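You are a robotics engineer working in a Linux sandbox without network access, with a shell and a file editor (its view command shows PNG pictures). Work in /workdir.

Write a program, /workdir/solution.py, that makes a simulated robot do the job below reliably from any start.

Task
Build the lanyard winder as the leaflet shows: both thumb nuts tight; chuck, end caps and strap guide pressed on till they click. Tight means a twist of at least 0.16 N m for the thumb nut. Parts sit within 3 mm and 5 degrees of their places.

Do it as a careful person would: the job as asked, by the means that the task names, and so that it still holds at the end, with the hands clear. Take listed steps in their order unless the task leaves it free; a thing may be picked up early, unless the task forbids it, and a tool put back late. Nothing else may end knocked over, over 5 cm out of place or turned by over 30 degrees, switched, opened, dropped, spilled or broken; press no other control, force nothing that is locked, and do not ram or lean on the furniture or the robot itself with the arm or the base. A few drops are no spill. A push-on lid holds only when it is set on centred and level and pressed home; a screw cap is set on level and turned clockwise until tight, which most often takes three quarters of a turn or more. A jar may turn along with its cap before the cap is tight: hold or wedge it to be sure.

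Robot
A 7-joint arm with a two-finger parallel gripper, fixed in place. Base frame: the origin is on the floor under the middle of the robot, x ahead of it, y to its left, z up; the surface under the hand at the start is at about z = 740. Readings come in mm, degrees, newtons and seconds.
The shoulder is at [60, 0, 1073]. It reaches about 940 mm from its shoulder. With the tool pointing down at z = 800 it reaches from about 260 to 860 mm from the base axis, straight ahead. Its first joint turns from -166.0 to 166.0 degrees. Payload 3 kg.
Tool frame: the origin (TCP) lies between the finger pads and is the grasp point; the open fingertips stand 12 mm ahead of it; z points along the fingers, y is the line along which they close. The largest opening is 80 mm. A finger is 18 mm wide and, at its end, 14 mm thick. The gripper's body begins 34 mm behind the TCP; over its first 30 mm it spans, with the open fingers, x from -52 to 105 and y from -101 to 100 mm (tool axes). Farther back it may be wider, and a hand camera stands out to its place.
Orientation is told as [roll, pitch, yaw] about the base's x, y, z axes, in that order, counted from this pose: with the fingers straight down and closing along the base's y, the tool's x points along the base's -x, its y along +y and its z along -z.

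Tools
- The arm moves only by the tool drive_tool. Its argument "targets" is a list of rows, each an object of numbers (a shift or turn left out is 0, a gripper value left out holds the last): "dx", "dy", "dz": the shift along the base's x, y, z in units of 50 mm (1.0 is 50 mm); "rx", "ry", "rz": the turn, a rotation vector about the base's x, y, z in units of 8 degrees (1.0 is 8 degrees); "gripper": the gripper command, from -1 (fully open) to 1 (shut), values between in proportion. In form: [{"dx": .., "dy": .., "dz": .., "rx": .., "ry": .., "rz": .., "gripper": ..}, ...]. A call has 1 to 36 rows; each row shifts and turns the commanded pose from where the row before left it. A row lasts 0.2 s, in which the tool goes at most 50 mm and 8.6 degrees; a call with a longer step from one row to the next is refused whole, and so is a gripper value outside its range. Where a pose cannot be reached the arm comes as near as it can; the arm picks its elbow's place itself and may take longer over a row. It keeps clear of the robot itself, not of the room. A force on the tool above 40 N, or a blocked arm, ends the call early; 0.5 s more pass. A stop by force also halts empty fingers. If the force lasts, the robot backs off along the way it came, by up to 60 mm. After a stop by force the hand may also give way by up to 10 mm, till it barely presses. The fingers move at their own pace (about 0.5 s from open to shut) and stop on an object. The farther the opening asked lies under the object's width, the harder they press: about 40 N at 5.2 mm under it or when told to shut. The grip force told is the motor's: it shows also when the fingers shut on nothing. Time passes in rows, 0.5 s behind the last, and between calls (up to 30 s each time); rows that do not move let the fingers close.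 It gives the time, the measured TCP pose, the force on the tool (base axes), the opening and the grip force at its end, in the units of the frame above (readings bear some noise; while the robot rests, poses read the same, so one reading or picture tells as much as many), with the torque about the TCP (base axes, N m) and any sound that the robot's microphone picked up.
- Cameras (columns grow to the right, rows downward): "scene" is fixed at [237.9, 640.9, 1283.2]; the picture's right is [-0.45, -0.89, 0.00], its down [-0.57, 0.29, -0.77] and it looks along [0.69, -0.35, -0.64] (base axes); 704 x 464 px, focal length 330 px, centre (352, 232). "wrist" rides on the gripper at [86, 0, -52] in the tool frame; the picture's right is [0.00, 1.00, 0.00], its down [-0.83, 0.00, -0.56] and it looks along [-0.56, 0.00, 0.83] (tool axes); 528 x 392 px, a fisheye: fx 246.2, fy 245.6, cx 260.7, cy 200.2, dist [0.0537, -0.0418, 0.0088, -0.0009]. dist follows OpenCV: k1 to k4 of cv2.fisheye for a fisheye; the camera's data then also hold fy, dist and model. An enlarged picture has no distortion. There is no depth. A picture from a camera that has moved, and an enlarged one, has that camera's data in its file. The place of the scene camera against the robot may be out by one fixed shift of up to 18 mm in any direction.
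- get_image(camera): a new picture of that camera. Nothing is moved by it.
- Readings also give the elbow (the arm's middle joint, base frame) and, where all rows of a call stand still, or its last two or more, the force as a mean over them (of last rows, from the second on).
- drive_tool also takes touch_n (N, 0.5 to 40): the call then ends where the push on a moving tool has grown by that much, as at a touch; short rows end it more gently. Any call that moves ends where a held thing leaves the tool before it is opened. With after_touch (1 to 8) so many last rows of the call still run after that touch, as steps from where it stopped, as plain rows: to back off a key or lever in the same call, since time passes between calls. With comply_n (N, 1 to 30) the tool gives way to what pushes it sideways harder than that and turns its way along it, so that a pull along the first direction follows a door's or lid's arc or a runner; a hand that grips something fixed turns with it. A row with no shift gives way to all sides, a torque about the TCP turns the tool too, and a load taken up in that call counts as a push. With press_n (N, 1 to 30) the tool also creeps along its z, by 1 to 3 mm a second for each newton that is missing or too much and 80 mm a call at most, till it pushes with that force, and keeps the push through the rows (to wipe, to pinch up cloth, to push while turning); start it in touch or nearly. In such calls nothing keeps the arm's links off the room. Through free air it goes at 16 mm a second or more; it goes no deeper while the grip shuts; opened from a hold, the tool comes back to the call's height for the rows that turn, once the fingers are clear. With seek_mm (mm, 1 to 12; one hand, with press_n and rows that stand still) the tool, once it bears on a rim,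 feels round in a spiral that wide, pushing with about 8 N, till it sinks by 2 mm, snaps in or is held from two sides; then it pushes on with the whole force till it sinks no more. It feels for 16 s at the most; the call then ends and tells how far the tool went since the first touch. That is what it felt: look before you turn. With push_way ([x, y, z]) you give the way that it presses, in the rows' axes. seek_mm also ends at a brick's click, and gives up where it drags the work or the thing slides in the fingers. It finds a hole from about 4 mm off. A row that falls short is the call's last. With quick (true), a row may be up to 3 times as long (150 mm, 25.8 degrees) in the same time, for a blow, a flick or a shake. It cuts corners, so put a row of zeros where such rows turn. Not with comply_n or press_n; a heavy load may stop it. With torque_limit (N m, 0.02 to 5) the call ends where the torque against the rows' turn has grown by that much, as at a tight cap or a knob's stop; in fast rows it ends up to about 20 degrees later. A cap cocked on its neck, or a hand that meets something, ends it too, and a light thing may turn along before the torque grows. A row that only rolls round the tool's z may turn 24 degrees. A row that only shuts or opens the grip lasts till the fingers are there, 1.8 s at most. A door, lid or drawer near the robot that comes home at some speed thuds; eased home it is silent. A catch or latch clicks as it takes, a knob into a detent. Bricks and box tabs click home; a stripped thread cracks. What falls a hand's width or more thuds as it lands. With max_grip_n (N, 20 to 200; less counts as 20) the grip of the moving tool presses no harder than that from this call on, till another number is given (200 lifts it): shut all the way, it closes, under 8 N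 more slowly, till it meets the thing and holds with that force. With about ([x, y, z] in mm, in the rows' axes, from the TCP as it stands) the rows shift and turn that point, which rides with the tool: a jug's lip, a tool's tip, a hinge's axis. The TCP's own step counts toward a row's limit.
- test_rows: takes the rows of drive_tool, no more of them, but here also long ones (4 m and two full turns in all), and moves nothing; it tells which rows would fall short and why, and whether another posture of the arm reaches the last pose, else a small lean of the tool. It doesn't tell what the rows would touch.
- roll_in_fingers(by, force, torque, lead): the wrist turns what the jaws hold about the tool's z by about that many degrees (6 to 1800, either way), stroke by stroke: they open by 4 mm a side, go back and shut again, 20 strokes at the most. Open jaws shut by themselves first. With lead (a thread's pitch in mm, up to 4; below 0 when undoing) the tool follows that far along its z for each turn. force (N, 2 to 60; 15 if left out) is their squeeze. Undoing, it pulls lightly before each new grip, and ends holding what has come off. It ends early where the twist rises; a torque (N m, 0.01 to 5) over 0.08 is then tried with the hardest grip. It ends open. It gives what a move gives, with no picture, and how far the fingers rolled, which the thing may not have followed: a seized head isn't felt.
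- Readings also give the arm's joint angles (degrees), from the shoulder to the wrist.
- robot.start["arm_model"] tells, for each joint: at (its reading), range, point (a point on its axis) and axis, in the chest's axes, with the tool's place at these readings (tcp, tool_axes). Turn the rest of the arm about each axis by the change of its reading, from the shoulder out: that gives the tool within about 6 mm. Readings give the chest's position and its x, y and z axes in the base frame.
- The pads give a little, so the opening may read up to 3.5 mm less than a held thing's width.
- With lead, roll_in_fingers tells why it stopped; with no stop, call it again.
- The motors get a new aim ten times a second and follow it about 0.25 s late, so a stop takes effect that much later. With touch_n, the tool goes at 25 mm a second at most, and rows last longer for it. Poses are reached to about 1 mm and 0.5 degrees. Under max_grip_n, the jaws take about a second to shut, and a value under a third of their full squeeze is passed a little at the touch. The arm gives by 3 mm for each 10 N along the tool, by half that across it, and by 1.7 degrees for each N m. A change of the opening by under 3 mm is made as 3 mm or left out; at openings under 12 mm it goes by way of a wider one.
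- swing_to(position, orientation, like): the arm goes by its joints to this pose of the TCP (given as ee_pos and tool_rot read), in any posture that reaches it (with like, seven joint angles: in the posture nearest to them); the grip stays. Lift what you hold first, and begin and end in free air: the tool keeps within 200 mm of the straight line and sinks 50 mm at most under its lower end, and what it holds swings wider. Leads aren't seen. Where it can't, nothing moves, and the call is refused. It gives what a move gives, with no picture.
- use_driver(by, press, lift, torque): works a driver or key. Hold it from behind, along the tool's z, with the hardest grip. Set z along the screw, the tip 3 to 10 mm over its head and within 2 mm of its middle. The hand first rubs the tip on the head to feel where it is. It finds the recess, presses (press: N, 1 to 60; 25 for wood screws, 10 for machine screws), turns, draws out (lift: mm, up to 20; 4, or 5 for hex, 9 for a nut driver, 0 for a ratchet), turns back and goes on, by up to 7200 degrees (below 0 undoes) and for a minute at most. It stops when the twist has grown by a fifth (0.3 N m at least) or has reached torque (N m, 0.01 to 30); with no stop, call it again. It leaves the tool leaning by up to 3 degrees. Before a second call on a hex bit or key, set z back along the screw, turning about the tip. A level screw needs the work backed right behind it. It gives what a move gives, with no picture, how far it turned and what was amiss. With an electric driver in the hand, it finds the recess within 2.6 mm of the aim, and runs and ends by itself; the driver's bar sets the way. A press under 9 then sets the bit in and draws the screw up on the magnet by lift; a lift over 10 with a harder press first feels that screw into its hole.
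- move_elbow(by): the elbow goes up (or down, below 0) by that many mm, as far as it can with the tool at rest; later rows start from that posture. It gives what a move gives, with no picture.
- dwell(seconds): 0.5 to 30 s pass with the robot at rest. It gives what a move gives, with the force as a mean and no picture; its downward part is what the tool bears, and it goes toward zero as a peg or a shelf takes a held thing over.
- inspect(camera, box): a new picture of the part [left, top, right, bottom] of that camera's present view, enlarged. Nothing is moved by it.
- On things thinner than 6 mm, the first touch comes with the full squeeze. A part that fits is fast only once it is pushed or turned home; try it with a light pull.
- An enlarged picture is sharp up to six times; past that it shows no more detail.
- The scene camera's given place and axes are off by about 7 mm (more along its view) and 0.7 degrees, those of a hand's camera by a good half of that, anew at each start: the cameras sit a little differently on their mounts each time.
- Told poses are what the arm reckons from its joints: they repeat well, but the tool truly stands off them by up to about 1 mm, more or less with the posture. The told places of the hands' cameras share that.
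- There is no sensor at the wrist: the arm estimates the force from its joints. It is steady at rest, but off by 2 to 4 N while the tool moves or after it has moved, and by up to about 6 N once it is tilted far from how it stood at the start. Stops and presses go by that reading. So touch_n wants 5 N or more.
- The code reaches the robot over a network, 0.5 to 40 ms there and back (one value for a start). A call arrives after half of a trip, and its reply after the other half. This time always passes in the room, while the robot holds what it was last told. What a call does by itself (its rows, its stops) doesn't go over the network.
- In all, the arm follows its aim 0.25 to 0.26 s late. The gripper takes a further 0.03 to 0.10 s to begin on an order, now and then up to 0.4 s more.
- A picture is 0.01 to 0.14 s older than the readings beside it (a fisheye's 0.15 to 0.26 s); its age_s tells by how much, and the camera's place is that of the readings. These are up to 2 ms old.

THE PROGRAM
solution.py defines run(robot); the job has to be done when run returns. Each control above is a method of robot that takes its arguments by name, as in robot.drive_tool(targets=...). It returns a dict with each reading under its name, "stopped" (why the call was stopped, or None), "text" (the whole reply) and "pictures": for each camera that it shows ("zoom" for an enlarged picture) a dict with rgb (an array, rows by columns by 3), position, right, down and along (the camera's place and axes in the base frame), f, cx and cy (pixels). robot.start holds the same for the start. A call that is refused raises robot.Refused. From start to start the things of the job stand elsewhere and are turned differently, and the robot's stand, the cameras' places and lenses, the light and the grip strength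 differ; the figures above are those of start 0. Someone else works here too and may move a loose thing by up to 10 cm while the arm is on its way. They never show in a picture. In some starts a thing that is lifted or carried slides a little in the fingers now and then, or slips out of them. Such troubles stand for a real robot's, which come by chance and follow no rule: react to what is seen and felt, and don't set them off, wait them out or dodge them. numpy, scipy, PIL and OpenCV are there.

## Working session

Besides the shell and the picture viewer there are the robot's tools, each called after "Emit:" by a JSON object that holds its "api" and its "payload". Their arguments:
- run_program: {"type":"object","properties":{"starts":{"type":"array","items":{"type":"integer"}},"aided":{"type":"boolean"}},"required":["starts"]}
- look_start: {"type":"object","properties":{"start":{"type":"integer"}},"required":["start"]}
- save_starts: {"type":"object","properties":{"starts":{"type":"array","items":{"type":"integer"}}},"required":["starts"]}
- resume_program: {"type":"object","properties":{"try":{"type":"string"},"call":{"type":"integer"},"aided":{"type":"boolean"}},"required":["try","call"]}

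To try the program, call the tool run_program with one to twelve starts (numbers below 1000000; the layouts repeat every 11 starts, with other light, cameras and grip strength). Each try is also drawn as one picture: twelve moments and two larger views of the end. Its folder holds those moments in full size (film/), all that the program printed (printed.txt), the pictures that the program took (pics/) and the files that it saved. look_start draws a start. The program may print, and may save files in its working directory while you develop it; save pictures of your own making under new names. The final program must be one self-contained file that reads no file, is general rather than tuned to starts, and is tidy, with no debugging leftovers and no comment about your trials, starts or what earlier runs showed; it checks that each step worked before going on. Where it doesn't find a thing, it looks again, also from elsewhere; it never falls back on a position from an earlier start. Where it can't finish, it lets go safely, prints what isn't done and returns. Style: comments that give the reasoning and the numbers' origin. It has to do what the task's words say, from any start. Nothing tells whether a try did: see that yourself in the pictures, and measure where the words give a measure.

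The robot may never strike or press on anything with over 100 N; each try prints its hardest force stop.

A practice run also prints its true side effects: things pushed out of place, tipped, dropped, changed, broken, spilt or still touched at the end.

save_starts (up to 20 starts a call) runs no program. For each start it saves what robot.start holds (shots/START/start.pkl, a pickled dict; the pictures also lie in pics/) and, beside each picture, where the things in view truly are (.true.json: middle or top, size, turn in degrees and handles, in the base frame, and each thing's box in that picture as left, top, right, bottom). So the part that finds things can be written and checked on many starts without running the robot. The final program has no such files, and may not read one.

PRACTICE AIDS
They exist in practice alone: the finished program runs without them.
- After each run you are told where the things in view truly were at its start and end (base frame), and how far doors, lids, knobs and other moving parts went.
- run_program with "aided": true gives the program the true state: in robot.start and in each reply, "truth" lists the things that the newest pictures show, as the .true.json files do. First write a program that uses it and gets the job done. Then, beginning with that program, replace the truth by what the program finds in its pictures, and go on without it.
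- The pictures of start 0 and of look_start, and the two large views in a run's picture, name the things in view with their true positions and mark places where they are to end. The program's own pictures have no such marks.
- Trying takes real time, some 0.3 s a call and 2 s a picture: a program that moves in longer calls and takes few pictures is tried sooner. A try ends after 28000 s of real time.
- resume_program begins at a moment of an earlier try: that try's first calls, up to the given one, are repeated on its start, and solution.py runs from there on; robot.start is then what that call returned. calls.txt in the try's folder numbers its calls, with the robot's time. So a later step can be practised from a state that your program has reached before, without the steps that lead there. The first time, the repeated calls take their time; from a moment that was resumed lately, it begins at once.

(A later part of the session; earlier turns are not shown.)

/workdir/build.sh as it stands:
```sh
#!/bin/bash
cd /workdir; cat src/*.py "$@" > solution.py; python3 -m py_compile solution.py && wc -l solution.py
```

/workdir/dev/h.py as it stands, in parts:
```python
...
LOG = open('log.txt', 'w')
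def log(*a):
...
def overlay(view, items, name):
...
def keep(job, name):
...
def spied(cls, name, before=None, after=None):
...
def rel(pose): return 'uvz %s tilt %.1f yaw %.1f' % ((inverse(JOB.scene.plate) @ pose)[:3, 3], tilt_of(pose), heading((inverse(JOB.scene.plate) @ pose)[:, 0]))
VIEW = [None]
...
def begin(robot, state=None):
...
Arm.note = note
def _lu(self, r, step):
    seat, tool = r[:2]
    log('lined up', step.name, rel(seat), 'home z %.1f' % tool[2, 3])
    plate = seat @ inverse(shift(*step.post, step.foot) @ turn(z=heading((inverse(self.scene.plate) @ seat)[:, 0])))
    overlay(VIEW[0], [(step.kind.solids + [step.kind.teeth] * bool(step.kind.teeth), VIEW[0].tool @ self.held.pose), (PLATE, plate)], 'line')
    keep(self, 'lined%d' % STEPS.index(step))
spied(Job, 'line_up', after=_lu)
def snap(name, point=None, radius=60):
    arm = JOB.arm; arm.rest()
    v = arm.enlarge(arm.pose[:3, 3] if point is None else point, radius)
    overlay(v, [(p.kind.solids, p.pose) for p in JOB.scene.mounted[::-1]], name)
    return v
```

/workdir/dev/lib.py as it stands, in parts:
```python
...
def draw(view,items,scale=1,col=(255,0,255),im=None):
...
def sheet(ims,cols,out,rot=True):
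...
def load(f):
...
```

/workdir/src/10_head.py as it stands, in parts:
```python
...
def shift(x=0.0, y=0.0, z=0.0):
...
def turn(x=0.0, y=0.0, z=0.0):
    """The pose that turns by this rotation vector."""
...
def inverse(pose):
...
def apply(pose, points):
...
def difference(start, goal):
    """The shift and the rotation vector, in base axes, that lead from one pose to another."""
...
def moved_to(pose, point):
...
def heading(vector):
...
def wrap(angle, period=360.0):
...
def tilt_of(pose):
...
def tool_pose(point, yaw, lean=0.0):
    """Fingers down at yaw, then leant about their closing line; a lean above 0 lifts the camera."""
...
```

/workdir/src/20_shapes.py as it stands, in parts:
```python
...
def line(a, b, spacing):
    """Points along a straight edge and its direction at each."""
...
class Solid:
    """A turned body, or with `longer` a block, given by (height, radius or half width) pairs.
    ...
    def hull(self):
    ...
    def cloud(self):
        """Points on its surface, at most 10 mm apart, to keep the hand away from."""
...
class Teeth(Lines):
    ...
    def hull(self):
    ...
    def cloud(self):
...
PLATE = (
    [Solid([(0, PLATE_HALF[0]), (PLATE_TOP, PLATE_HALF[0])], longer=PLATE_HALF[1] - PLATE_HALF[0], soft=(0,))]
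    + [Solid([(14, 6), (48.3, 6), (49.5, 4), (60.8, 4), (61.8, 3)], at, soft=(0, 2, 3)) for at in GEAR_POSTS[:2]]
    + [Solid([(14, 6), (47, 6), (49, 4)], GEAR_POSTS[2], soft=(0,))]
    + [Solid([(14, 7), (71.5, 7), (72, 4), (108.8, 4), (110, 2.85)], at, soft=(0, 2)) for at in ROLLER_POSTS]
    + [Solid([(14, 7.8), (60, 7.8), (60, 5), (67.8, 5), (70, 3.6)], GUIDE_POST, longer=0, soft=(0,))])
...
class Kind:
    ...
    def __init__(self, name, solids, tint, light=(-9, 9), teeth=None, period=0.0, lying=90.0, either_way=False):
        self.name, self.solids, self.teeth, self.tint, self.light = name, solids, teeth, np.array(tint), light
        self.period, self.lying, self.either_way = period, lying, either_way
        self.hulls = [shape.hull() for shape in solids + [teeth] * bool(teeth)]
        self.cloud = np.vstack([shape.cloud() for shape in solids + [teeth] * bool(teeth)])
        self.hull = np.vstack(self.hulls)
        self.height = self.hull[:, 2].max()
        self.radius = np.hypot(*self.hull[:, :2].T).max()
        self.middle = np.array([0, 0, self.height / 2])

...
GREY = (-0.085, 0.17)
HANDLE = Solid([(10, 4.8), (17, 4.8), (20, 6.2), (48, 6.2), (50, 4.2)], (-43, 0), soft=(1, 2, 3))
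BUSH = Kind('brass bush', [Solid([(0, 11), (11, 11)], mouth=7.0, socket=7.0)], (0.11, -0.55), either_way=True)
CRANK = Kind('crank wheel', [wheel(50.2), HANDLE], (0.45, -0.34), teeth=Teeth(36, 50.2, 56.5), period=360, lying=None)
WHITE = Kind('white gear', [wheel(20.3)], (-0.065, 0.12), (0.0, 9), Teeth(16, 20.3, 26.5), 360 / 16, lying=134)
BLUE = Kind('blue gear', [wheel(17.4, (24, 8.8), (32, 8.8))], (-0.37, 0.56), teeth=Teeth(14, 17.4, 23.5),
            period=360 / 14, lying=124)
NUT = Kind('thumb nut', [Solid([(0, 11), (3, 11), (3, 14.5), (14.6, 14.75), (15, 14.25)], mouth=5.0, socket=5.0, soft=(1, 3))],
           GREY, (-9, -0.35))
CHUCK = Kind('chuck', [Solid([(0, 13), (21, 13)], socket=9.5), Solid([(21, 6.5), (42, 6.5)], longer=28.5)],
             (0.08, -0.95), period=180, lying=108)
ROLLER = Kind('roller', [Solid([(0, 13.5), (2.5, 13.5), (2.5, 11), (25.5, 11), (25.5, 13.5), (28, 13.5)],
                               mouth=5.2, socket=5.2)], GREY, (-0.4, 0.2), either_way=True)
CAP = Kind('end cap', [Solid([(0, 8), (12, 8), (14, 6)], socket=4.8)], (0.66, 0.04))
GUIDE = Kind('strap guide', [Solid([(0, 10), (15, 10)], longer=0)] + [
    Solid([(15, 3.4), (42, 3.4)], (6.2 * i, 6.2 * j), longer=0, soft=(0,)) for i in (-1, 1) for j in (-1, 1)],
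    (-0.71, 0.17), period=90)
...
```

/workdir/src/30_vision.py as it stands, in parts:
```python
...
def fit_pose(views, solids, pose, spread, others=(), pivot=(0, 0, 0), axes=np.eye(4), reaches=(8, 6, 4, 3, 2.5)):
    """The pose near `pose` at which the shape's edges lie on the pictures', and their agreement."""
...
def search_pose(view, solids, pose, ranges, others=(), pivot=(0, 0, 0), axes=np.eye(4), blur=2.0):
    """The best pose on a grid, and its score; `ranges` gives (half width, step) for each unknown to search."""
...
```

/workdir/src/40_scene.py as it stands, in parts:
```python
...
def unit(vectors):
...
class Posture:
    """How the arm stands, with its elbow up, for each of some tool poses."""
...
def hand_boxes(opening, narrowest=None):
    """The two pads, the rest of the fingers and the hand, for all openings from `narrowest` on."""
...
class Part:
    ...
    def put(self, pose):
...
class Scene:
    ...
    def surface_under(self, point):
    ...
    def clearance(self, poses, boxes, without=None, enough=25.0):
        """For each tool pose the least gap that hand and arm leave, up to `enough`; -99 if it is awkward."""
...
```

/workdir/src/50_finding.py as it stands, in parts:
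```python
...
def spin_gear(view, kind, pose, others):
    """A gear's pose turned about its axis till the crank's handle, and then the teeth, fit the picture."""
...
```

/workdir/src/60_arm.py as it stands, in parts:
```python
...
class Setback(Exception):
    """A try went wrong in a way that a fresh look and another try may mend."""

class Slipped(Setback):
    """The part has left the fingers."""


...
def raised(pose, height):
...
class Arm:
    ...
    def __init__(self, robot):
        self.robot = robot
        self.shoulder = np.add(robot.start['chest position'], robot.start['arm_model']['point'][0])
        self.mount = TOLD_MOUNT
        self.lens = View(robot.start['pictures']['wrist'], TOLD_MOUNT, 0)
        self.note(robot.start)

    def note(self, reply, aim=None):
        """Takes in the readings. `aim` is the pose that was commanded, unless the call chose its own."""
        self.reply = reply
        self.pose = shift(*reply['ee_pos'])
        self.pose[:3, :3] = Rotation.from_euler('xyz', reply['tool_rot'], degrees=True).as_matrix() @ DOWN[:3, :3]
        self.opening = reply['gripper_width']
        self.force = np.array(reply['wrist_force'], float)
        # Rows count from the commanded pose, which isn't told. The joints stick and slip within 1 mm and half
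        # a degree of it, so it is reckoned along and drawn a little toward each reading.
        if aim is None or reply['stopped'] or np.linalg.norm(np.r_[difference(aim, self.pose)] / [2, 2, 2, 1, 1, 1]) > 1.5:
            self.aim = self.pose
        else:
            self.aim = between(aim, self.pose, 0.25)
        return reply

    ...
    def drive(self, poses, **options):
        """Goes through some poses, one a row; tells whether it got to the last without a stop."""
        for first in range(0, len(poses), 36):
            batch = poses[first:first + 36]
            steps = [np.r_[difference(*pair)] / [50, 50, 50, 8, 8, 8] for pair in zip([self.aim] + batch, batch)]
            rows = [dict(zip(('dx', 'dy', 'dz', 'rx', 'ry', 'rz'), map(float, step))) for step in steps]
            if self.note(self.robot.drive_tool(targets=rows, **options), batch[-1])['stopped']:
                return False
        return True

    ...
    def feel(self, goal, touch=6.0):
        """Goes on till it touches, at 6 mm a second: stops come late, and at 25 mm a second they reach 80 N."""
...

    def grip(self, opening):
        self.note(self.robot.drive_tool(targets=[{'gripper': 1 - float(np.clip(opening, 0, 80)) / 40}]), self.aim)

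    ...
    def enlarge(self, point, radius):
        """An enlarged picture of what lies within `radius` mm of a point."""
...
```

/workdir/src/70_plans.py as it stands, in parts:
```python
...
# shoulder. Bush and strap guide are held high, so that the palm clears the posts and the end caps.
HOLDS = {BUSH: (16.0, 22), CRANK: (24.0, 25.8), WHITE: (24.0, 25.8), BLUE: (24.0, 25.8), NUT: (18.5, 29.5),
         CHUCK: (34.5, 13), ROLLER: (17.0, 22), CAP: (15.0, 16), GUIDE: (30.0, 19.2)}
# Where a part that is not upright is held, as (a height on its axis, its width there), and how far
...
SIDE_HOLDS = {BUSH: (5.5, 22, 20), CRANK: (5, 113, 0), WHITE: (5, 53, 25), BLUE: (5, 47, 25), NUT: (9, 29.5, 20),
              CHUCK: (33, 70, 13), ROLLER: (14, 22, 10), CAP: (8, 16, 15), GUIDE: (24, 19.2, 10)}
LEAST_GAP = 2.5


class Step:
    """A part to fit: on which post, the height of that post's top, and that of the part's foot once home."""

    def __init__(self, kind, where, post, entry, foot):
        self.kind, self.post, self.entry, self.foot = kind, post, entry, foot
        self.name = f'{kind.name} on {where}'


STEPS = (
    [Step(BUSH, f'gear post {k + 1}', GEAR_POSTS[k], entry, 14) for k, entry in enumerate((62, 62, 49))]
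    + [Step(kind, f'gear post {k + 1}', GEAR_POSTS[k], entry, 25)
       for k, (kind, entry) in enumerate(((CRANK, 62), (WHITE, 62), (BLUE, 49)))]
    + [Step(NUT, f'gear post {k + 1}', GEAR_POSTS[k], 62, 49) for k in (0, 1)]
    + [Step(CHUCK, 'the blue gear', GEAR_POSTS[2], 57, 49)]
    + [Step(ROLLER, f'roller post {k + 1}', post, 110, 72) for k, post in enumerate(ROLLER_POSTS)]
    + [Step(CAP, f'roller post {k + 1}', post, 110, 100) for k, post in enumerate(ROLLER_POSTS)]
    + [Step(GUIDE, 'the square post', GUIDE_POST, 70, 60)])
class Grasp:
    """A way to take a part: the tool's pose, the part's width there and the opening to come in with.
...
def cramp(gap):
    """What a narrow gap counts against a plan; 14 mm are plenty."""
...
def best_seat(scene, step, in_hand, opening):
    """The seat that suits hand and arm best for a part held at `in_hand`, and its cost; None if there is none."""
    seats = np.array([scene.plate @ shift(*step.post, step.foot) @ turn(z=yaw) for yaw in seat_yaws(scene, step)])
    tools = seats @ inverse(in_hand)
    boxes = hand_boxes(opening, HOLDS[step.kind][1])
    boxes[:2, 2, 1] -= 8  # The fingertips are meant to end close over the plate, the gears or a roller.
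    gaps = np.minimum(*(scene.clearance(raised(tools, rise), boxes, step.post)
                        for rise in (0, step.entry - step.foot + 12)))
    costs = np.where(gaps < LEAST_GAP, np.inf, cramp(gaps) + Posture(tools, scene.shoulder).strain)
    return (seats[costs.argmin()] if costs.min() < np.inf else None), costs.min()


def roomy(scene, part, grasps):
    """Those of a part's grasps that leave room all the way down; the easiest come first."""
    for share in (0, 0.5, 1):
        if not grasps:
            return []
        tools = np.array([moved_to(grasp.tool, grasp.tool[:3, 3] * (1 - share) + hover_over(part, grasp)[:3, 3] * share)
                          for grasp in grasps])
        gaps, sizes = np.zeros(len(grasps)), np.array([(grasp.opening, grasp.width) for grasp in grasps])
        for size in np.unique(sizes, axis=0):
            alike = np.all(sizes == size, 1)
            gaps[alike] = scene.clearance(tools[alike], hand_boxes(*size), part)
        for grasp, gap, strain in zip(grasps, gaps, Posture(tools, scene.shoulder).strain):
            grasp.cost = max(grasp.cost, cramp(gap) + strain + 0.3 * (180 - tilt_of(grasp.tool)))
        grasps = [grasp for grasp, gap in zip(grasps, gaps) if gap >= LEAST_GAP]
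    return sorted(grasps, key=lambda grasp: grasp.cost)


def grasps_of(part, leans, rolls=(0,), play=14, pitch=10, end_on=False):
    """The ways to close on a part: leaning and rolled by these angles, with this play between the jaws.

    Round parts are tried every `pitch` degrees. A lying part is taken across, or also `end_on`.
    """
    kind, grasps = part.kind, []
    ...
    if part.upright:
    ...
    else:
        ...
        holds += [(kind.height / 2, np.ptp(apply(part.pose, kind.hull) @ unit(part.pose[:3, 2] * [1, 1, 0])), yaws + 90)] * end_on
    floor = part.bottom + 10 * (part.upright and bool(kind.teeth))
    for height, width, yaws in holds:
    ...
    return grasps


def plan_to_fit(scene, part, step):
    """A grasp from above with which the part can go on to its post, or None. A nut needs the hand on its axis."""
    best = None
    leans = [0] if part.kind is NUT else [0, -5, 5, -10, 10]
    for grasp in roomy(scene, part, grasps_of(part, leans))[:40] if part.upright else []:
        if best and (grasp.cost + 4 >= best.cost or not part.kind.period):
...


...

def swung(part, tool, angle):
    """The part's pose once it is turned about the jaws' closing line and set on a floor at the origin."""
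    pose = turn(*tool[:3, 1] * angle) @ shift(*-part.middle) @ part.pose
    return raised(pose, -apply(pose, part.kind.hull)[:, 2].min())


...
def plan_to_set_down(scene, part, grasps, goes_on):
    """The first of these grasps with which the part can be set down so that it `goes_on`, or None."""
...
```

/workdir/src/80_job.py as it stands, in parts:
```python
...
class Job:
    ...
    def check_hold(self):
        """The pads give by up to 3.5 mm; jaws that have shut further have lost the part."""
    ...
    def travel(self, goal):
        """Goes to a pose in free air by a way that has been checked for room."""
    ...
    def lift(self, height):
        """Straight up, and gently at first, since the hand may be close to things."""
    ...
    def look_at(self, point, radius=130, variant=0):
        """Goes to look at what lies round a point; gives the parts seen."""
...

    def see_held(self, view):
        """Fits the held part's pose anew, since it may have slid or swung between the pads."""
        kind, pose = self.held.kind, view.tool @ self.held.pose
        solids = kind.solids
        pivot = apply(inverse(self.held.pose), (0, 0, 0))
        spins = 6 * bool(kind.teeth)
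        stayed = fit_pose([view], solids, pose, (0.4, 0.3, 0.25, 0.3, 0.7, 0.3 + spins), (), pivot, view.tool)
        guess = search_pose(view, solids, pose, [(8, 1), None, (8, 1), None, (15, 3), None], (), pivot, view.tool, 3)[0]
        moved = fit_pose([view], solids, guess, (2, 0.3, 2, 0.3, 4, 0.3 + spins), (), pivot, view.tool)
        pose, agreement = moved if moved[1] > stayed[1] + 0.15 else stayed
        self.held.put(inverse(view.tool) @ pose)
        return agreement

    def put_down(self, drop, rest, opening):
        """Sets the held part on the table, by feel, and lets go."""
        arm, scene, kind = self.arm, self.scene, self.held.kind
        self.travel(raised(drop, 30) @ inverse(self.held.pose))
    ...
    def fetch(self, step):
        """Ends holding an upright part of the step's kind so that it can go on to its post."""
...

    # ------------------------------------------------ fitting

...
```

```bash
cd /workdir && cat > dev/c3.py <<'E'
exec(open('dev/lib.py').read())
def test(files,S,name):
    out=[]
    for f in files:
        sc,v,held,st=load(glob.glob('runs/%s*/v%03d_z.pkl'%f)[0]); pose=v.tool@held.pose; pivot=apply(inverse(held.pose),(0,0,0))
        a=fit_pose([v],S,pose,(0.4,0.3,0.25,0.3,0.7,0.3),(),pivot,v.tool)
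        b=fit_pose([v],S,a[0],(5,1,5,0.3,5,0.3),(),pivot,v.tool,reaches=(5,4,3,3,2.5,2.5)); p=apply(inverse(v.tool)@b[0],pivot)
        out.append('%.2f/%.2f(%.1f %.1f)'%(a[1],b[1],p[0],p[2]))
    print(name,' '.join(out))
N=[('011',n) for n in (231,254,290,314)]
for r,top,soft in ((14.5,14.5,(1,3)),(14.6,14.2,(1,4)),(14.7,14.4,(1,3)),(14.8,14.4,(1,3)),(14.6,14.5,(1,3)),(14.9,14.5,(1,3))):
    test(N,[Solid([(0,11),(3,11),(3,r),(14.6,r),(15,top)],mouth=5.1,socket=5.1,soft=soft)],('nut',r,top,soft))
B=[('009',n) for n in (56,87,115)]
for r,m in ((10.9,7.0),(10.85,7.05)): test(B,[Solid([(0,r),(11,r)],mouth=m,socket=m)],('bush',r,m))
C=[('014',n) for n in (233,257,281)]
for w,l in ((6.5,35),(6.3,34.7),(6.2,34.5),(6,34.8)): test(C,[Solid([(0,13),(21,13)],socket=9.5),Solid([(21,w),(42,w)],longer=l-w)],('chuck',w,l))
ims=[]
for f in C+[('014',415),('014',349),('014',302)]:
    g=glob.glob('runs/%s*/v%03d_z.pkl'%f)
    if not g: continue
    sc,v,held,st=load(g[0]); im=(255*(v.rgb[...,::-1]/255.)**0.6).astype(np.uint8)
    ims.append(draw(v,[(held.kind.solids,v.tool@held.pose)] if held else [],1,im=im))
sheet(ims,3,'m')
E
python3 dev/c3.py
```

```text
('nut', 14.5, 14.5, (1, 3)) 0.78/0.76(1.0 -0.7) 0.88/0.80(1.2 -0.2) 0.73/0.72(1.5 -1.1) 0.83/0.79(0.8 -0.5)
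('nut', 14.6, 14.2, (1, 4)) 0.81/0.79(0.4 -0.6) 0.89/0.89(0.3 -0.0) 0.74/0.76(0.8 -1.0) 0.82/0.84(0.2 -0.5)
('nut', 14.7, 14.4, (1, 3)) 0.67/0.70(1.9 -1.2) 0.80/0.78(0.5 0.2) 0.66/0.70(2.0 -1.4) 0.79/0.74(1.3 -0.8)
('nut', 14.8, 14.4, (1, 3)) 0.64/0.70(1.9 -1.3) 0.74/0.77(0.2 0.4) 0.65/0.68(1.9 -1.3) 0.77/0.70(1.3 -0.8)
('nut', 14.6, 14.5, (1, 3)) 0.75/0.72(1.4 -0.9) 0.84/0.79(0.9 -0.0) 0.71/0.68(1.5 -1.1) 0.80/0.76(1.2 -0.7)
('nut', 14.9, 14.5, (1, 3)) 0.64/0.69(1.5 -1.0) 0.75/0.81(-0.5 0.9) 0.67/0.66(1.6 -1.2) 0.79/0.71(0.8 -0.5)
('bush', 10.9, 7.0) 0.90/0.89(-0.6 0.3) 0.88/0.90(-0.4 0.4) 0.76/0.76(-0.4 0.2)
('bush', 10.85, 7.05) 0.91/0.90(-0.4 0.2) 0.90/0.91(-0.2 0.2) 0.76/0.77(-0.2 0.1)
('chuck', 6.5, 35) 0.76/0.75(-0.8 -0.0) 0.64/0.63(-0.2 0.1) 0.69/0.80(-2.6 2.5)
('chuck', 6.3, 34.7) 0.79/0.79(-0.6 0.1) 0.79/0.75(0.3 -0.5) 0.82/0.82(-1.3 1.0)
('chuck', 6.2, 34.5) 0.80/0.80(-0.6 0.1) 0.77/0.81(0.6 -0.8) 0.85/0.85(-0.6 0.4)
('chuck', 6, 34.8) 0.81/0.82(-0.3 0.1) 0.84/0.85(-0.1 -0.6) 0.87/0.88(0.2 -0.7)
```

View /workdir/v/m.png

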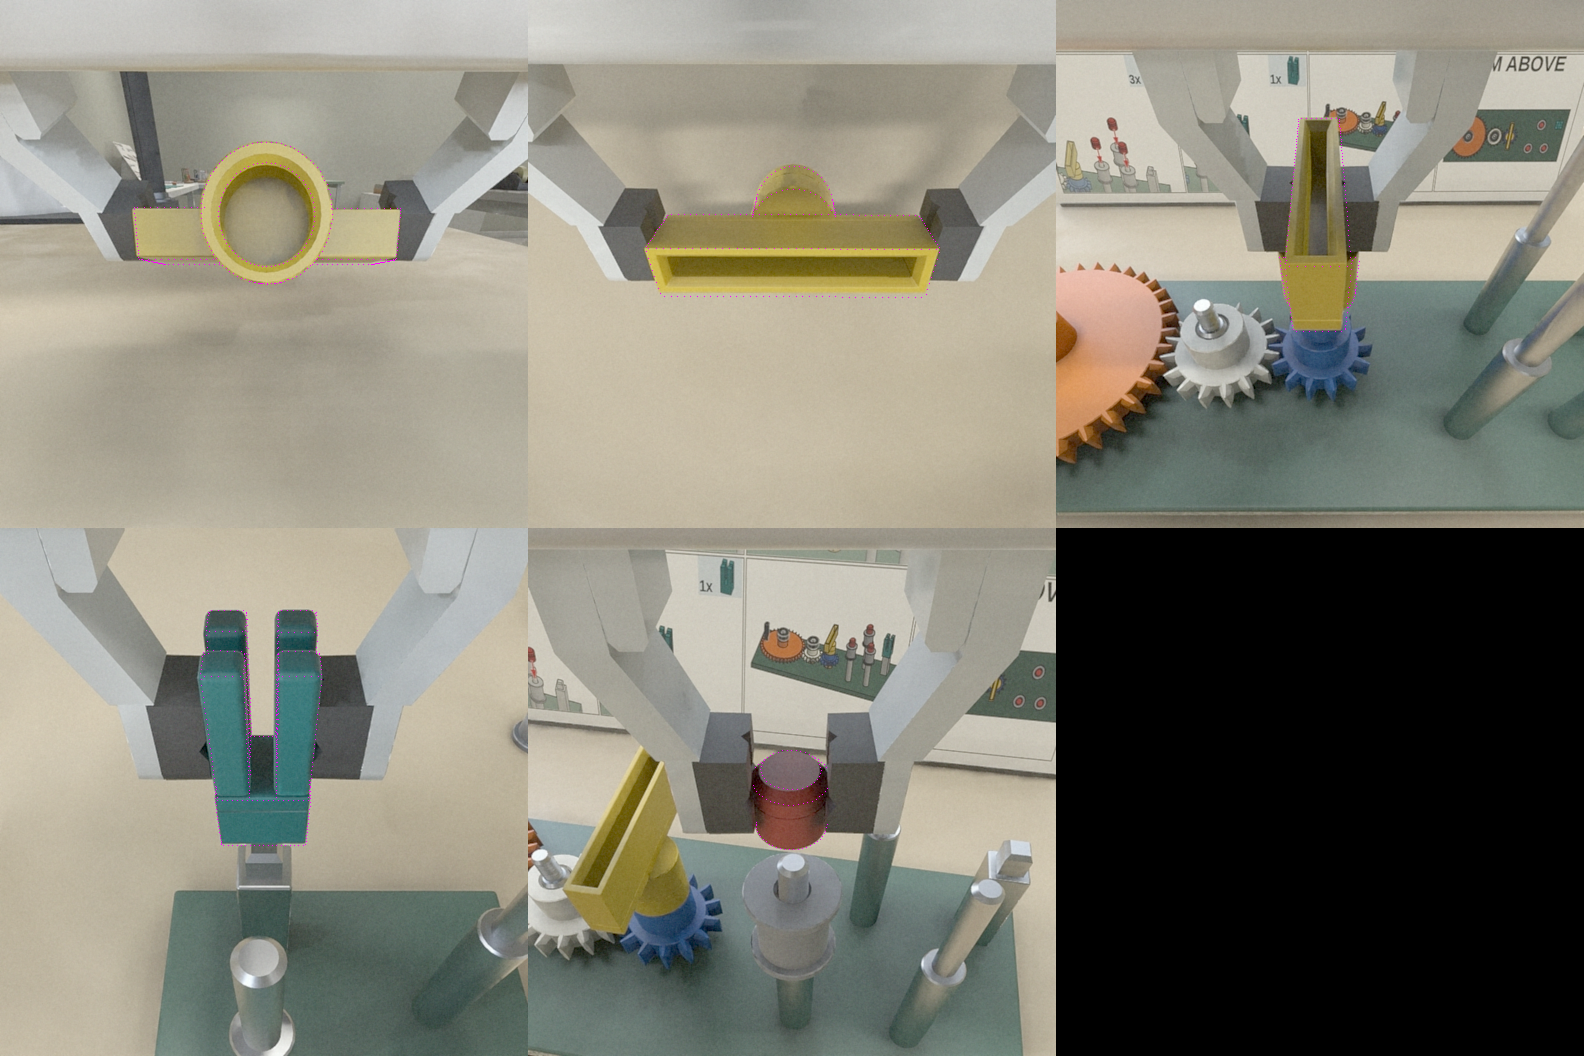

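```bash
cd /workdir && python3 - <<'E'
def sub(p,pairs):
    s=open(p).read()
    for a,b in pairs:
        assert a in s,(p,a)
        s=s.replace(a,b)
    open(p,'w').write(s)
sub('src/20_shapes.py',[
("Solid([(0, 11), (3, 11), (3, 14.5), (14.6, 14.75), (15, 14.25)], mouth=5.0, socket=5.0, soft=(1, 3))],\n           GREY","Solid([(0, 11), (3, 11), (3, 14.6), (14.6, 14.6), (15, 14.2)], mouth=5.1, socket=5.1,\n                               soft=(1, 4))], GREY"),
("Solid([(0, 11), (11, 11)], mouth=7.0, socket=7.0)","Solid([(0, 10.85), (11, 10.85)], mouth=7.0, socket=7.0)"),
("Solid([(21, 6.5), (42, 6.5)], longer=28.5)","Solid([(21, 6.1), (42, 6.1)], longer=28.7)"),
("        self.hulls = [shape.hull() for shape in solids + [teeth] * bool(teeth)]\n        self.cloud = np.vstack([shape.cloud() for shape in solids + [teeth] * bool(teeth)])",
 "        self.shapes = solids + [teeth] * bool(teeth)\n        self.hulls = [shape.hull() for shape in self.shapes]\n        self.cloud = np.vstack([shape.cloud() for shape in self.shapes])"),
])
sub('src/60_arm.py',[
("        self.note(robot.start)\n","        self.snapped = False\n        self.note(robot.start)\n"),
("        self.force = np.array(reply['wrist_force'], float)\n","        self.snapped |= any(sound in str(reply.get('heard')) for sound in ('snap', 'click'))\n"),
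("            if self.note(self.robot.drive_tool(targets=rows, **options), batch[-1])['stopped']:",
 "            if self.note(self.robot.drive_tool(targets=rows, **options), None if 'press_n' in options else batch[-1])['stopped']:"),
("    def grip(self",'''    def seek(self, force):
        """Feels round for the post under a part that bears on its rim, then pushes the part on with this force."""
        self.note(self.robot.drive_tool(targets=[{}] * 3, press_n=force, seek_mm=5, push_way=[0, 0, -1]))

    def roll(self, angle, **options):
        """Turns the hand clockwise about its own axis; such rows may turn by 24 degrees."""
        turns = np.linspace(0, angle, math.ceil(abs(angle) / 23) + 1)[1:]
        return self.drive([self.aim @ turn(z=part) for part in turns], **options)

    def grip(self'''),
])
sub('src/70_plans.py',[
("NUT: (18.5, 29.5),\n         CHUCK: (34.5, 13), ROLLER: (17.0, 22), CAP: (15.0, 16), GUIDE: (30.0, 19.2)}","NUT: (17.0, 29.5),\n         CHUCK: (34.5, 12.5), ROLLER: (17.5, 22), CAP: (15.0, 16), GUIDE: (30.0, 20)}"),
("GUIDE: (24, 19.2, 10)","GUIDE: (24, 20, 10)"),
("post, 110, 100)","post, 110, 101)"),
("    floor = part.bottom + 10 * (part.upright and bool(kind.teeth))","    floor = part.bottom + (10 if part.upright and kind.teeth else 1.2)"),
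('''    """A grasp from above with which the part can go on to its post, or None. A nut needs the hand on its axis."""
    best = None
    leans = [0] if part.kind is NUT else [0, -5, 5, -10, 10]
    for grasp in roomy(scene, part, grasps_of(part, leans))[:40] if part.upright else []:''',
'''    """A grasp from above with which the part can go on to its post, or None."""
    best = None
    for grasp in roomy(scene, part, grasps_of(part, (0, -5, 5, -10, 10)))[:40] if part.upright else []:'''),
("def roomy(",'''def best_turn(scene, step, tool, boxes, sweep=0):
    """The tool's pose turned about the post to where it has most room while it sweeps clockwise; or None."""
    axis = moved_to(np.eye(4), apply(scene.plate, (*step.post, 0)))
    tools = np.array([moved_to(turn(z=-yaw) @ tool, tool[:3, 3]) for yaw in range(0, 360, 10)])
    gaps = scene.clearance(tools, boxes, step.post)
    costs = np.where(gaps < LEAST_GAP, np.inf, cramp(gaps) + Posture(tools, scene.shoulder).strain)
    costs = np.mean([np.roll(costs, -k) for k in range(sweep // 10 + 1)], 0)
    return tools[costs.argmin()] if costs.min() < np.inf else None


def roomy('''.replace("    axis = moved_to(np.eye(4), apply(scene.plate, (*step.post, 0)))\n","")),
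])
p='src/80_job.py'; s=open(p).read()
a=s.index('    def see_held('); b=s.index('    def put_down(')
s=s[:a]+'''    def see_held(self, view):
        """Fits the held part's pose anew, since it may have slid or swung between the pads; gives its agreement."""
        kind, pose = self.held.kind, view.tool @ self.held.pose
        pivot, fits = apply(inverse(self.held.pose), (0, 0, 0)), []
        # A shift along the line of sight hardly shows, so the freer guesses have to fit clearly better.
        for across, along, swing, handicap in ((0, 0, 0, 0), (0, 12, 24, 0.05), (12, 12, 24, 0.1)):
            guess = search_pose(view, kind.solids, pose, [(across, 1), None, (along, 1), None, (swing, 3), None],
                                (), pivot, view.tool, blur=3)[0]
            spread = (0.4 + across / 8, 0.4, 0.25 + along / 8, 0.3, 0.7 + swing / 8, 0.3 + 6 * bool(kind.teeth))
            found, agreement = fit_pose([view], kind.shapes, guess, spread, (), pivot, view.tool)
            fits.append((agreement - handicap, agreement, found))
        _, agreement, pose = max(fits, key=lambda fit: fit[0])
        self.held.put(inverse(view.tool) @ pose)
        return agreement

'''+s[b:]
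a=s.index('    # ------------------------------------------------ fitting')
s=s[:a]+'''    def set_aside(self):
        """Puts the held part down on a free place, in the resting attitude nearest to its own."""
        part = Part(self.held.kind, self.arm.pose @ self.held.pose)
        tilt = tilt_of(part.pose)
        rest = min((t for t in (0, part.kind.lying, 180) if t is not None), key=lambda t: abs(t - tilt))
        righting = turn(*unit(np.cross([0, 0, 1], part.pose[:3, 2])) * (rest - tilt))
        grasp = Grasp(self.arm.pose, self.width, min(self.width + 14, 80))
        grasp.drop = grasp.rest = grounded(part, righting)
        if plan_to_set_down(self.scene, part, [grasp], lambda pose: True) is None:
            raise Setback(f'there is no place to put the {part.kind.name} down')
        self.put_down(grasp.drop, grasp.rest, grasp.opening)

    # ------------------------------------------------ fitting

    def plate_in(self, view, step, others):
        """The plate's pose as one picture shows it, which cancels the arm's and the camera's errors there."""
        others = others + [(part.kind.solids, part.pose) for part in self.scene.mounted]
        plate, agreement = fit_pose([view], PLATE, self.scene.plate, (1.5, 1.5, 0.7, 0, 0, 0.15), others,
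                                    (*step.post, 40), reaches=(14, 10, 7, 5, 3, 2.5))
        return plate @ inverse(self.scene.plate), agreement

    def line_up(self, step):
        """Brings the held part to just over its post, from one picture of both; gives its seat."""
        arm, kind = self.arm, step.kind
        for _ in range(3):
            before = self.held.pose
            seat = best_seat(self.scene, step, before, self.width + 8)[0]
            if seat is None:
                raise Setback(f'the {kind.name} is held so that it cannot go on')
            self.travel(raised(seat, step.rise + 14) @ inverse(before))
            arm.rest()
            view = arm.enlarge(apply(seat, (0, 0, step.rise + 8)), kind.radius + 45)
            self.check_hold()
            if self.see_held(view) < 0.4:
                raise Setback(f'the {kind.name} is not seen in the fingers')
            if np.linalg.norm(np.r_[difference(before, self.held.pose)]) < 4:
                break
        else:
            raise Setback(f'the {kind.name} keeps sliding in the fingers')
        correction, agreement = self.plate_in(view, step, [(kind.solids, view.tool @ self.held.pose)])
        if agreement < 0.3:
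            raise Setback('the plate is not where it was')
        seat = correction @ seat
        for height in (8, 3):
            if not arm.move(raised(seat, step.rise + height) @ inverse(self.held.pose), 2, touch_n=8):
                raise Setback(f'the {kind.name} met something over its post')
        return seat

    def slide_on(self, step, seat):
        """Lowers the held part on to its post till it is home, or at its thread or its catch."""
        arm, kind = self.arm, step.kind
        home = (seat @ inverse(self.held.pose))[2, 3]
        # The thread takes the nut 8 mm over its seat, and a catch holds a part 1 to 2 mm over it.
        near = 9.5 if kind is NUT else 3.5 if kind in PUSH_FITS else 1.5
        for force, twist in ((8, 1), (8, -2), (14, 3), (20, -4)):
            arm.feel(raised(arm.aim, home - 2 - arm.height), 7)
            self.check_hold()
            short = arm.height - home
            if short < near:
                return
            if kind in (WHITE, BLUE) and short < 11:
                # Tooth stands on tooth: try a fifth of the pitch further, to either side in turn.
                axis = arm.aim @ self.held.pose
                arm.move(raised(axis, 2) @ turn(z=twist * kind.period / 5) @ inverse(self.held.pose), 3)
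            else:
                arm.seek(force)
                self.check_hold()
                if arm.height - home < near:
                    return
        if arm.height - home > step.rise - 3.5:
            raise Setback(f'the {kind.name} does not find its post')

    def push(self, forces):
        """Pushes straight down, harder each time, till a snap is heard; each stop takes the load off again."""
        for force in forces:
            # The arm gives by 5 mm for each 10 N at this reach.
            if not self.arm.snapped and self.arm.feel(raised(self.arm.aim, -4 - force / 2), force):
                self.arm.move(self.arm.pose @ shift(z=-1), 5)
                self.arm.aim = self.arm.pose

    def withdraw(self, step):
        """Lifts the hand till the fingertips, or what they hold, clear the post and the part on it."""
        top = max(step.entry, step.foot + step.kind.height) + self.scene.table
        lowest = Part(step.kind, self.arm.pose @ self.held.pose).bottom if self.held else self.arm.height - 13
        self.lift(max(top + 15 - lowest, 5))

    def see_mounted(self, step, seat):
        """The part's pose on its post and its height over its seat, as seen from above it."""
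        arm, kind = self.arm, step.kind
        arm.grip(max(arm.opening, 50))
        arm.rest()
        view = arm.enlarge(apply(seat, kind.middle), kind.radius + 40)
        nominal = moved_to(seat, apply(self.scene.plate, (*step.post, step.foot)))
        correction, _ = self.plate_in(view, step, [(kind.solids, seat)])
        seat = correction @ nominal
        others = [(part.kind.solids, part.pose) for part in self.scene.mounted]
        shapes = kind.solids[:1] if kind.teeth else kind.solids
        pose = search_pose(view, shapes, raised(seat, step.rise / 2), [None, None, (step.rise / 2 + 1, 0.5), None, None, None],
                           others, blur=2)[0]
        pose, agreement = fit_pose([view], shapes, pose, (0.3, 0.3, 1, 0, 0, 3 * (kind is CHUCK)), others)
        if agreement < 0.4:
            raise Setback(f'the {kind.name} is not on its post')
        return (spin_gear(view, kind, pose, others) if kind.teeth else pose), pose[2, 3] - seat[2, 3]

    def press_down(self, step, pose):
        """Presses on a part's top with the fingertips, which pushes harder than the pads can hold it."""
        arm, kind = self.arm, step.kind
        opening = 0 if kind in PUSH_FITS else 10 if kind is ROLLER else 14
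        tool = best_turn(self.scene, step, tool_pose(apply(pose, (0, 0, kind.height + 12.2)), heading(pose[:, 0])),
                         hand_boxes(opening))
        if tool is None:
            raise Setback(f'there is no room to press on the {kind.name}')
        arm.grip(opening)
        if arm.move(raised(tool, max(arm.height - tool[2, 3], 6)), 15, touch_n=10) and arm.move(raised(tool, 5), 3, touch_n=8):
            self.push((20, 30, 36) if kind in PUSH_FITS else (25,))
        self.withdraw(step)

    def tighten(self, step, pose, above):
        """Screws down a nut that stands `above` mm over its seat; tells whether the twist rose to TWIST."""
        arm = self.arm
        # Held 18.5 mm over its foot, the fingers' wider part passes over the crank's handle. Their tips
        # don't, so the strokes keep to a third of a turn that has room for the open jaws.
        home = tool_pose(apply(pose, (0, 0, 18.5 - above)), heading(self.scene.plate[:, 0]))
        start = best_turn(self.scene, step, home, hand_boxes(46, 29.5), STROKE)
        if start is None:
            raise Setback('there is no room to turn the thumb nut')
        arm.grip(40)
        if not (arm.move(moved_to(start, (*start[:2, 3], arm.height)), 30) and arm.move(raised(start, above), 3, touch_n=8)):
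            raise Setback('the hand met something on its way to the thumb nut')
        for stroke in range(36):
            if stroke and above > 1.2:
                # Far from its seat the nut runs freely, and plain rows turn it sooner.
                arm.grip(0)
                if arm.opening < 25:
                    break
                if not arm.roll(STROKE, torque_limit=TWIST):
                    above = min(above, 1.2)
                arm.grip(37)
            else:
                reply = arm.note(arm.robot.roll_in_fingers(by=STROKE, force=20, torque=TWIST, lead=LEAD))
                if 'torque' in str(reply['stopped']):
                    return True
                start = moved_to(start, (*arm.pose[:2, 3], start[2, 3]))
            above = max(above - LEAD * STROKE / 360, -0.5)
            arm.roll(wrap(heading(arm.aim[:, 0]) - heading(start[:, 0]) + 90) - 90)
            arm.move(raised(start, above), 5)
        return False

    def fit(self, step):
        """Puts the held part on its post, makes it fast, and checks in a picture that it sits at its place."""
        arm, kind = self.arm, step.kind
        seat = self.line_up(step)
        arm.snapped = tight = False
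        try:
            self.slide_on(step, seat)
            if kind in PUSH_FITS:
                self.push((14, 22, 29))
            self.held = None
        finally:
            if self.held is None:
                arm.grip(self.width + 8 + 5 * (kind is ROLLER))
            self.withdraw(step)
        for _ in range(4):
            pose, above = self.see_mounted(step, seat)
            fast = tight if kind is NUT else arm.snapped or kind not in PUSH_FITS
            if fast and above < 1.6:
                self.scene.mounted.append(Part(kind, raised(pose, -above)))
                return
            if kind is NUT:
                tight = self.tighten(step, pose, above)
                arm.grip(40)
                self.withdraw(step)
            else:
                arm.snapped = False
                self.press_down(step, pose)
        raise Unfinished(f'the {kind.name} is on its post, but would not go home')

    # ------------------------------------------------ the whole job

    def recover(self):
        """Frees the hand after a setback and looks at what lies under it."""
        arm = self.arm
        arm.rest()
        try:
            self.check_hold()
        except Slipped:
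            pass
        if self.held:
            self.set_aside()
        self.look_at(self.scene.surface_under(arm.pose[:3, 3]), 170)

    def persist(self, name, task):
        """Tries a task up to six times."""
        for attempt in range(6):
            try:
                if attempt and self.scene.ends:
                    self.recover()
                return task()
            except (Setback, self.arm.robot.Refused) as trouble:
                print(f'{name}: {trouble}')
        raise Unfinished(f'{name} failed six times')

    def leave(self):
        """Lets go of what is held, on the table if it can, and takes the hand up and away from the winder."""
        for move in (lambda: self.held and self.set_aside(),
                     lambda: self.scene.ends and self.travel(
                         tool_pose(apply(self.scene.plate, (0, -140, 260)), heading(self.scene.plate[:, 1])))):
            try:
                move()
            except (Setback, self.arm.robot.Refused) as trouble:
                print(f'on leaving: {trouble}')
        self.arm.grip(80)


def run(robot):
    job = Job(robot)
    try:
        job.persist('the first look round', job.survey)
        for step in STEPS:
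            job.persist(step.name, lambda: (job.fetch(step), job.fit(step)))
    except Unfinished as trouble:
        print(f'Stopped: {trouble}. Not done:', '; '.join(step.name for step in STEPS[len(job.scene.mounted):]))
    else:
        print('The winder is built: all parts are seen on their seats, the nuts are tight and the push fits have clicked.')
    job.leave()
'''
open(p,'w').write(s)
sub('src/60_arm.py',[('class Slipped(Setback):','''class Unfinished(Exception):
    """The job cannot be finished."""


class Slipped(Setback):''')])
sub('src/70_plans.py',[
("LEAST_GAP = 2.5\n","""LEAST_GAP = 2.5
PUSH_FITS = (CHUCK, CAP, GUIDE)
# A thumb nut sinks by 1.5 mm a turn. It is tightened to 0.3 N m, since the twist is read to about 0.1 N m
# and 0.16 N m are asked for; the pads slip at about 0.5 N m.
LEAD, TWIST, STROKE = 1.5, 0.3, 110
"""),
("        self.kind, self.post, self.entry, self.foot = kind, post, entry, foot\n","        self.kind, self.post, self.entry, self.foot, self.rise = kind, post, entry, foot, entry - foot\n"),
("for rise in (0, step.entry - step.foot + 12)))","for rise in (0, step.rise + 14)))"),
('''def swung(part, tool, angle):
    """The part's pose once it is turned about the jaws' closing line and set on a floor at the origin."""
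    pose = turn(*tool[:3, 1] * angle) @ shift(*-part.middle) @ part.pose
    return raised(pose, -apply(pose, part.kind.hull)[:, 2].min())
''','''def grounded(part, spin):
    """The part's pose once it is turned by `spin` and set on a floor at the origin."""
    pose = spin @ shift(*-part.middle) @ part.pose
    return raised(pose, -apply(pose, part.kind.hull)[:, 2].min())


def swung(part, tool, angle):
    """The same for a turn about the jaws' closing line."""
    return grounded(part, turn(*tool[:3, 1] * angle))
'''),
])
p='dev/h.py'; s=open(p).read()
a=s.index('def _lu(self'); b=s.index('def snap(')
s=s[:a]+'''def _lu(self, seat, step):
    tool = seat @ inverse(self.held.pose)
    log('lined up', step.name, rel(seat), 'home z %.1f' % tool[2, 3])
    plate = seat @ inverse(shift(*step.post, step.foot) @ turn(z=heading((inverse(self.scene.plate) @ seat)[:, 0])))
    overlay(VIEW[0], [(step.kind.shapes, VIEW[0].tool @ self.held.pose), (PLATE, plate)], 'line')
    keep(self, 'lined%d' % STEPS.index(step))
spied(Job, 'line_up', after=_lu)
spied(Job, 'plate_in', after=lambda self, r, view, step, others: log('plate_in %.2f' % r[1], apply(r[0], apply(self.scene.plate, (*step.post, 40))) - apply(self.scene.plate, (*step.post, 40))))
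def _sm(self, r, step, seat):
    log('see_mounted', rel(r[0]), 'above %.2f' % r[1], 'agree %.2f' % LASTFIT[0]); overlay(VIEW[0], [(step.kind.shapes, r[0])], 'seat')
spied(Job, 'see_mounted', after=_sm)
LASTFIT = [0]
_fp = fit_pose
def fit_pose(*a, **k):
    r = _fp(*a, **k); LASTFIT[0] = r[1]
    return r
spied(Job, 'fetch', before=lambda self, step: log('=====', step.name, 'real %.0f cpu %.0f' % (time.time() - T0, time.process_time())), after=lambda self, r, step: keep(self, 'held%d' % STEPS.index(step)))
spied(Job, 'fit', after=lambda self, r, step: keep(self, 'done%d' % STEPS.index(step)))
spied(Job, 'survey', after=lambda self, r: (keep(self, 'survey'), log('survey', self.scene.plate[:3, 3], [apply(inverse(self.scene.plate), e[:3, 3]) for e in self.scene.ends], len(self.scene.loose))))
T0 = time.time()
_print = print
def print(*a, **k):
    _print(*a, **k)
    if 'file' not in k:
        _print('PRINT', *a, file=LOG, flush=True)
        if VIEW[0] is not None and ':' in str(a[0]): overlay(VIEW[0], [], 'trouble')
_Job = Job
def full(robot):
    global Job
    job = begin(robot)
    Job = lambda robot: job
    try: _run(SPY)
    except Exception: print(traceback.format_exc())
    print('real %.0f cpu %.0f' % (time.time() - T0, time.process_time()))
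_run = run
run = full
'''+s[b:]
open(p,'w').write(s)
E
cat > dev/r8.py <<'E'

def run(robot):
    job = begin(robot, '/workdir/runs/009_start11/s_done5.pkl'); arm = job.arm; scene = job.scene
    for step in STEPS[6:]:
        job.persist(step.name, lambda: (job.fetch(step), job.fit(step)))
    job.leave()
E
./build.sh dev/h.py dev/r8.py
```

```text
1859 solution.py
```

Emit:
{"api": "resume_program", "payload": {"try": "runs/009_start11", "call": 212}}

```text
start 11: the program crashed; ended at 555 s after 130 calls; force stops 0; side effects: none; picture: runs/016_start11/film.png
truly, at the start (base frame, mm): brass bush middle [638.0, 246.0, 745.0], turned -23.0 degrees; brass bush middle [513.0, -21.0, 745.0], turned -148.0 degrees; brass bush middle [752.0, 237.0, 745.0], turned 12.0 degrees; crank wheel middle [520.0, 312.0, 765.0], turned -171.0 degrees; white gear middle [660.0, 355.0, 752.0], turned 151.0 degrees; blue gear middle [629.0, 488.0, 756.0], turned 36.0 degrees; guide roller middle [503.0, -458.0, 754.0], turned -123.0 degrees; guide roller middle [624.0, -283.0, 754.0], turned 19.0 degrees; guide roller middle [502.0, -270.0, 754.0], turned 95.0 degrees; thumb nut middle [386.0, -165.0, 747.0], turned -88.0 degrees; thumb nut middle [452.0, -63.0, 747.0], turned 31.0 degrees; card chuck middle [711.0, -530.0, 752.0], turned -66.0 degrees; end cap middle [435.0, 70.0, 747.0], turned 94.0 degrees; end cap middle [513.0, -127.0, 747.0], turned -100.0 degrees; end cap middle [460.0, -393.0, 747.0], turned -166.0 degrees; strap guide middle [720.0, -437.0, 750.0], turned 114.0 degrees
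truly, at the end (base frame, mm): crank wheel middle [620.0, 120.0, 790.0], turned -90.0 degrees; white gear middle [620.0, 41.0, 777.0], turned -167.0 degrees; blue gear middle [620.0, -4.0, 781.0], turned -115.0 degrees; guide roller middle [503.0, -458.0, 754.0], turned -123.0 degrees; guide roller middle [624.0, -283.0, 754.0], turned 19.0 degrees; guide roller middle [502.0, -270.0, 754.0], turned 95.0 degrees; thumb nut middle [386.0, -165.0, 747.0], turned -88.0 degrees; thumb nut middle [620.0, 120.0, 797.0], turned 92.0 degrees; card chuck middle [711.0, -530.0, 752.0], turned -66.0 degrees; end cap middle [435.0, 70.0, 747.0], turned 94.0 degrees; strap guide middle [720.0, -437.0, 750.0], turned 114.0 degrees; winder base middle [620.0, 10.0, 795.0], turned -90.0 degrees; winder leaflet middle [882.0, 6.0, 873.0], turned -89.0 degrees
Traceback (most recent call last):
  File "solution.py", line 1858, in run
    job.persist(step.name, lambda: (job.fetch(step), job.fit(step)))
    ~~~~~~~~~~~^^^^^^^^^^^^^^^^^^^^^^^^^^^^^^^^^^^^^^^^^^^^^^^^^^^^^
  File "solution.py", line 1679, in persist
    return task()
  File "solution.py", line 1858, in <lambda>
    job.persist(step.name, lambda: (job.fetch(step), job.fit(step)))
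                                                     ~~~~~~~^^^^^^
  File "solution.py", line 1764, in g
    r = f(self, *a, **k)
  File "solution.py", line 1657, in fit
    raise Unfinished(f'the {kind.name} is on its post, but would not go home')
<run_path>.Unfinished: the thumb nut is on its post, but would not go home
```

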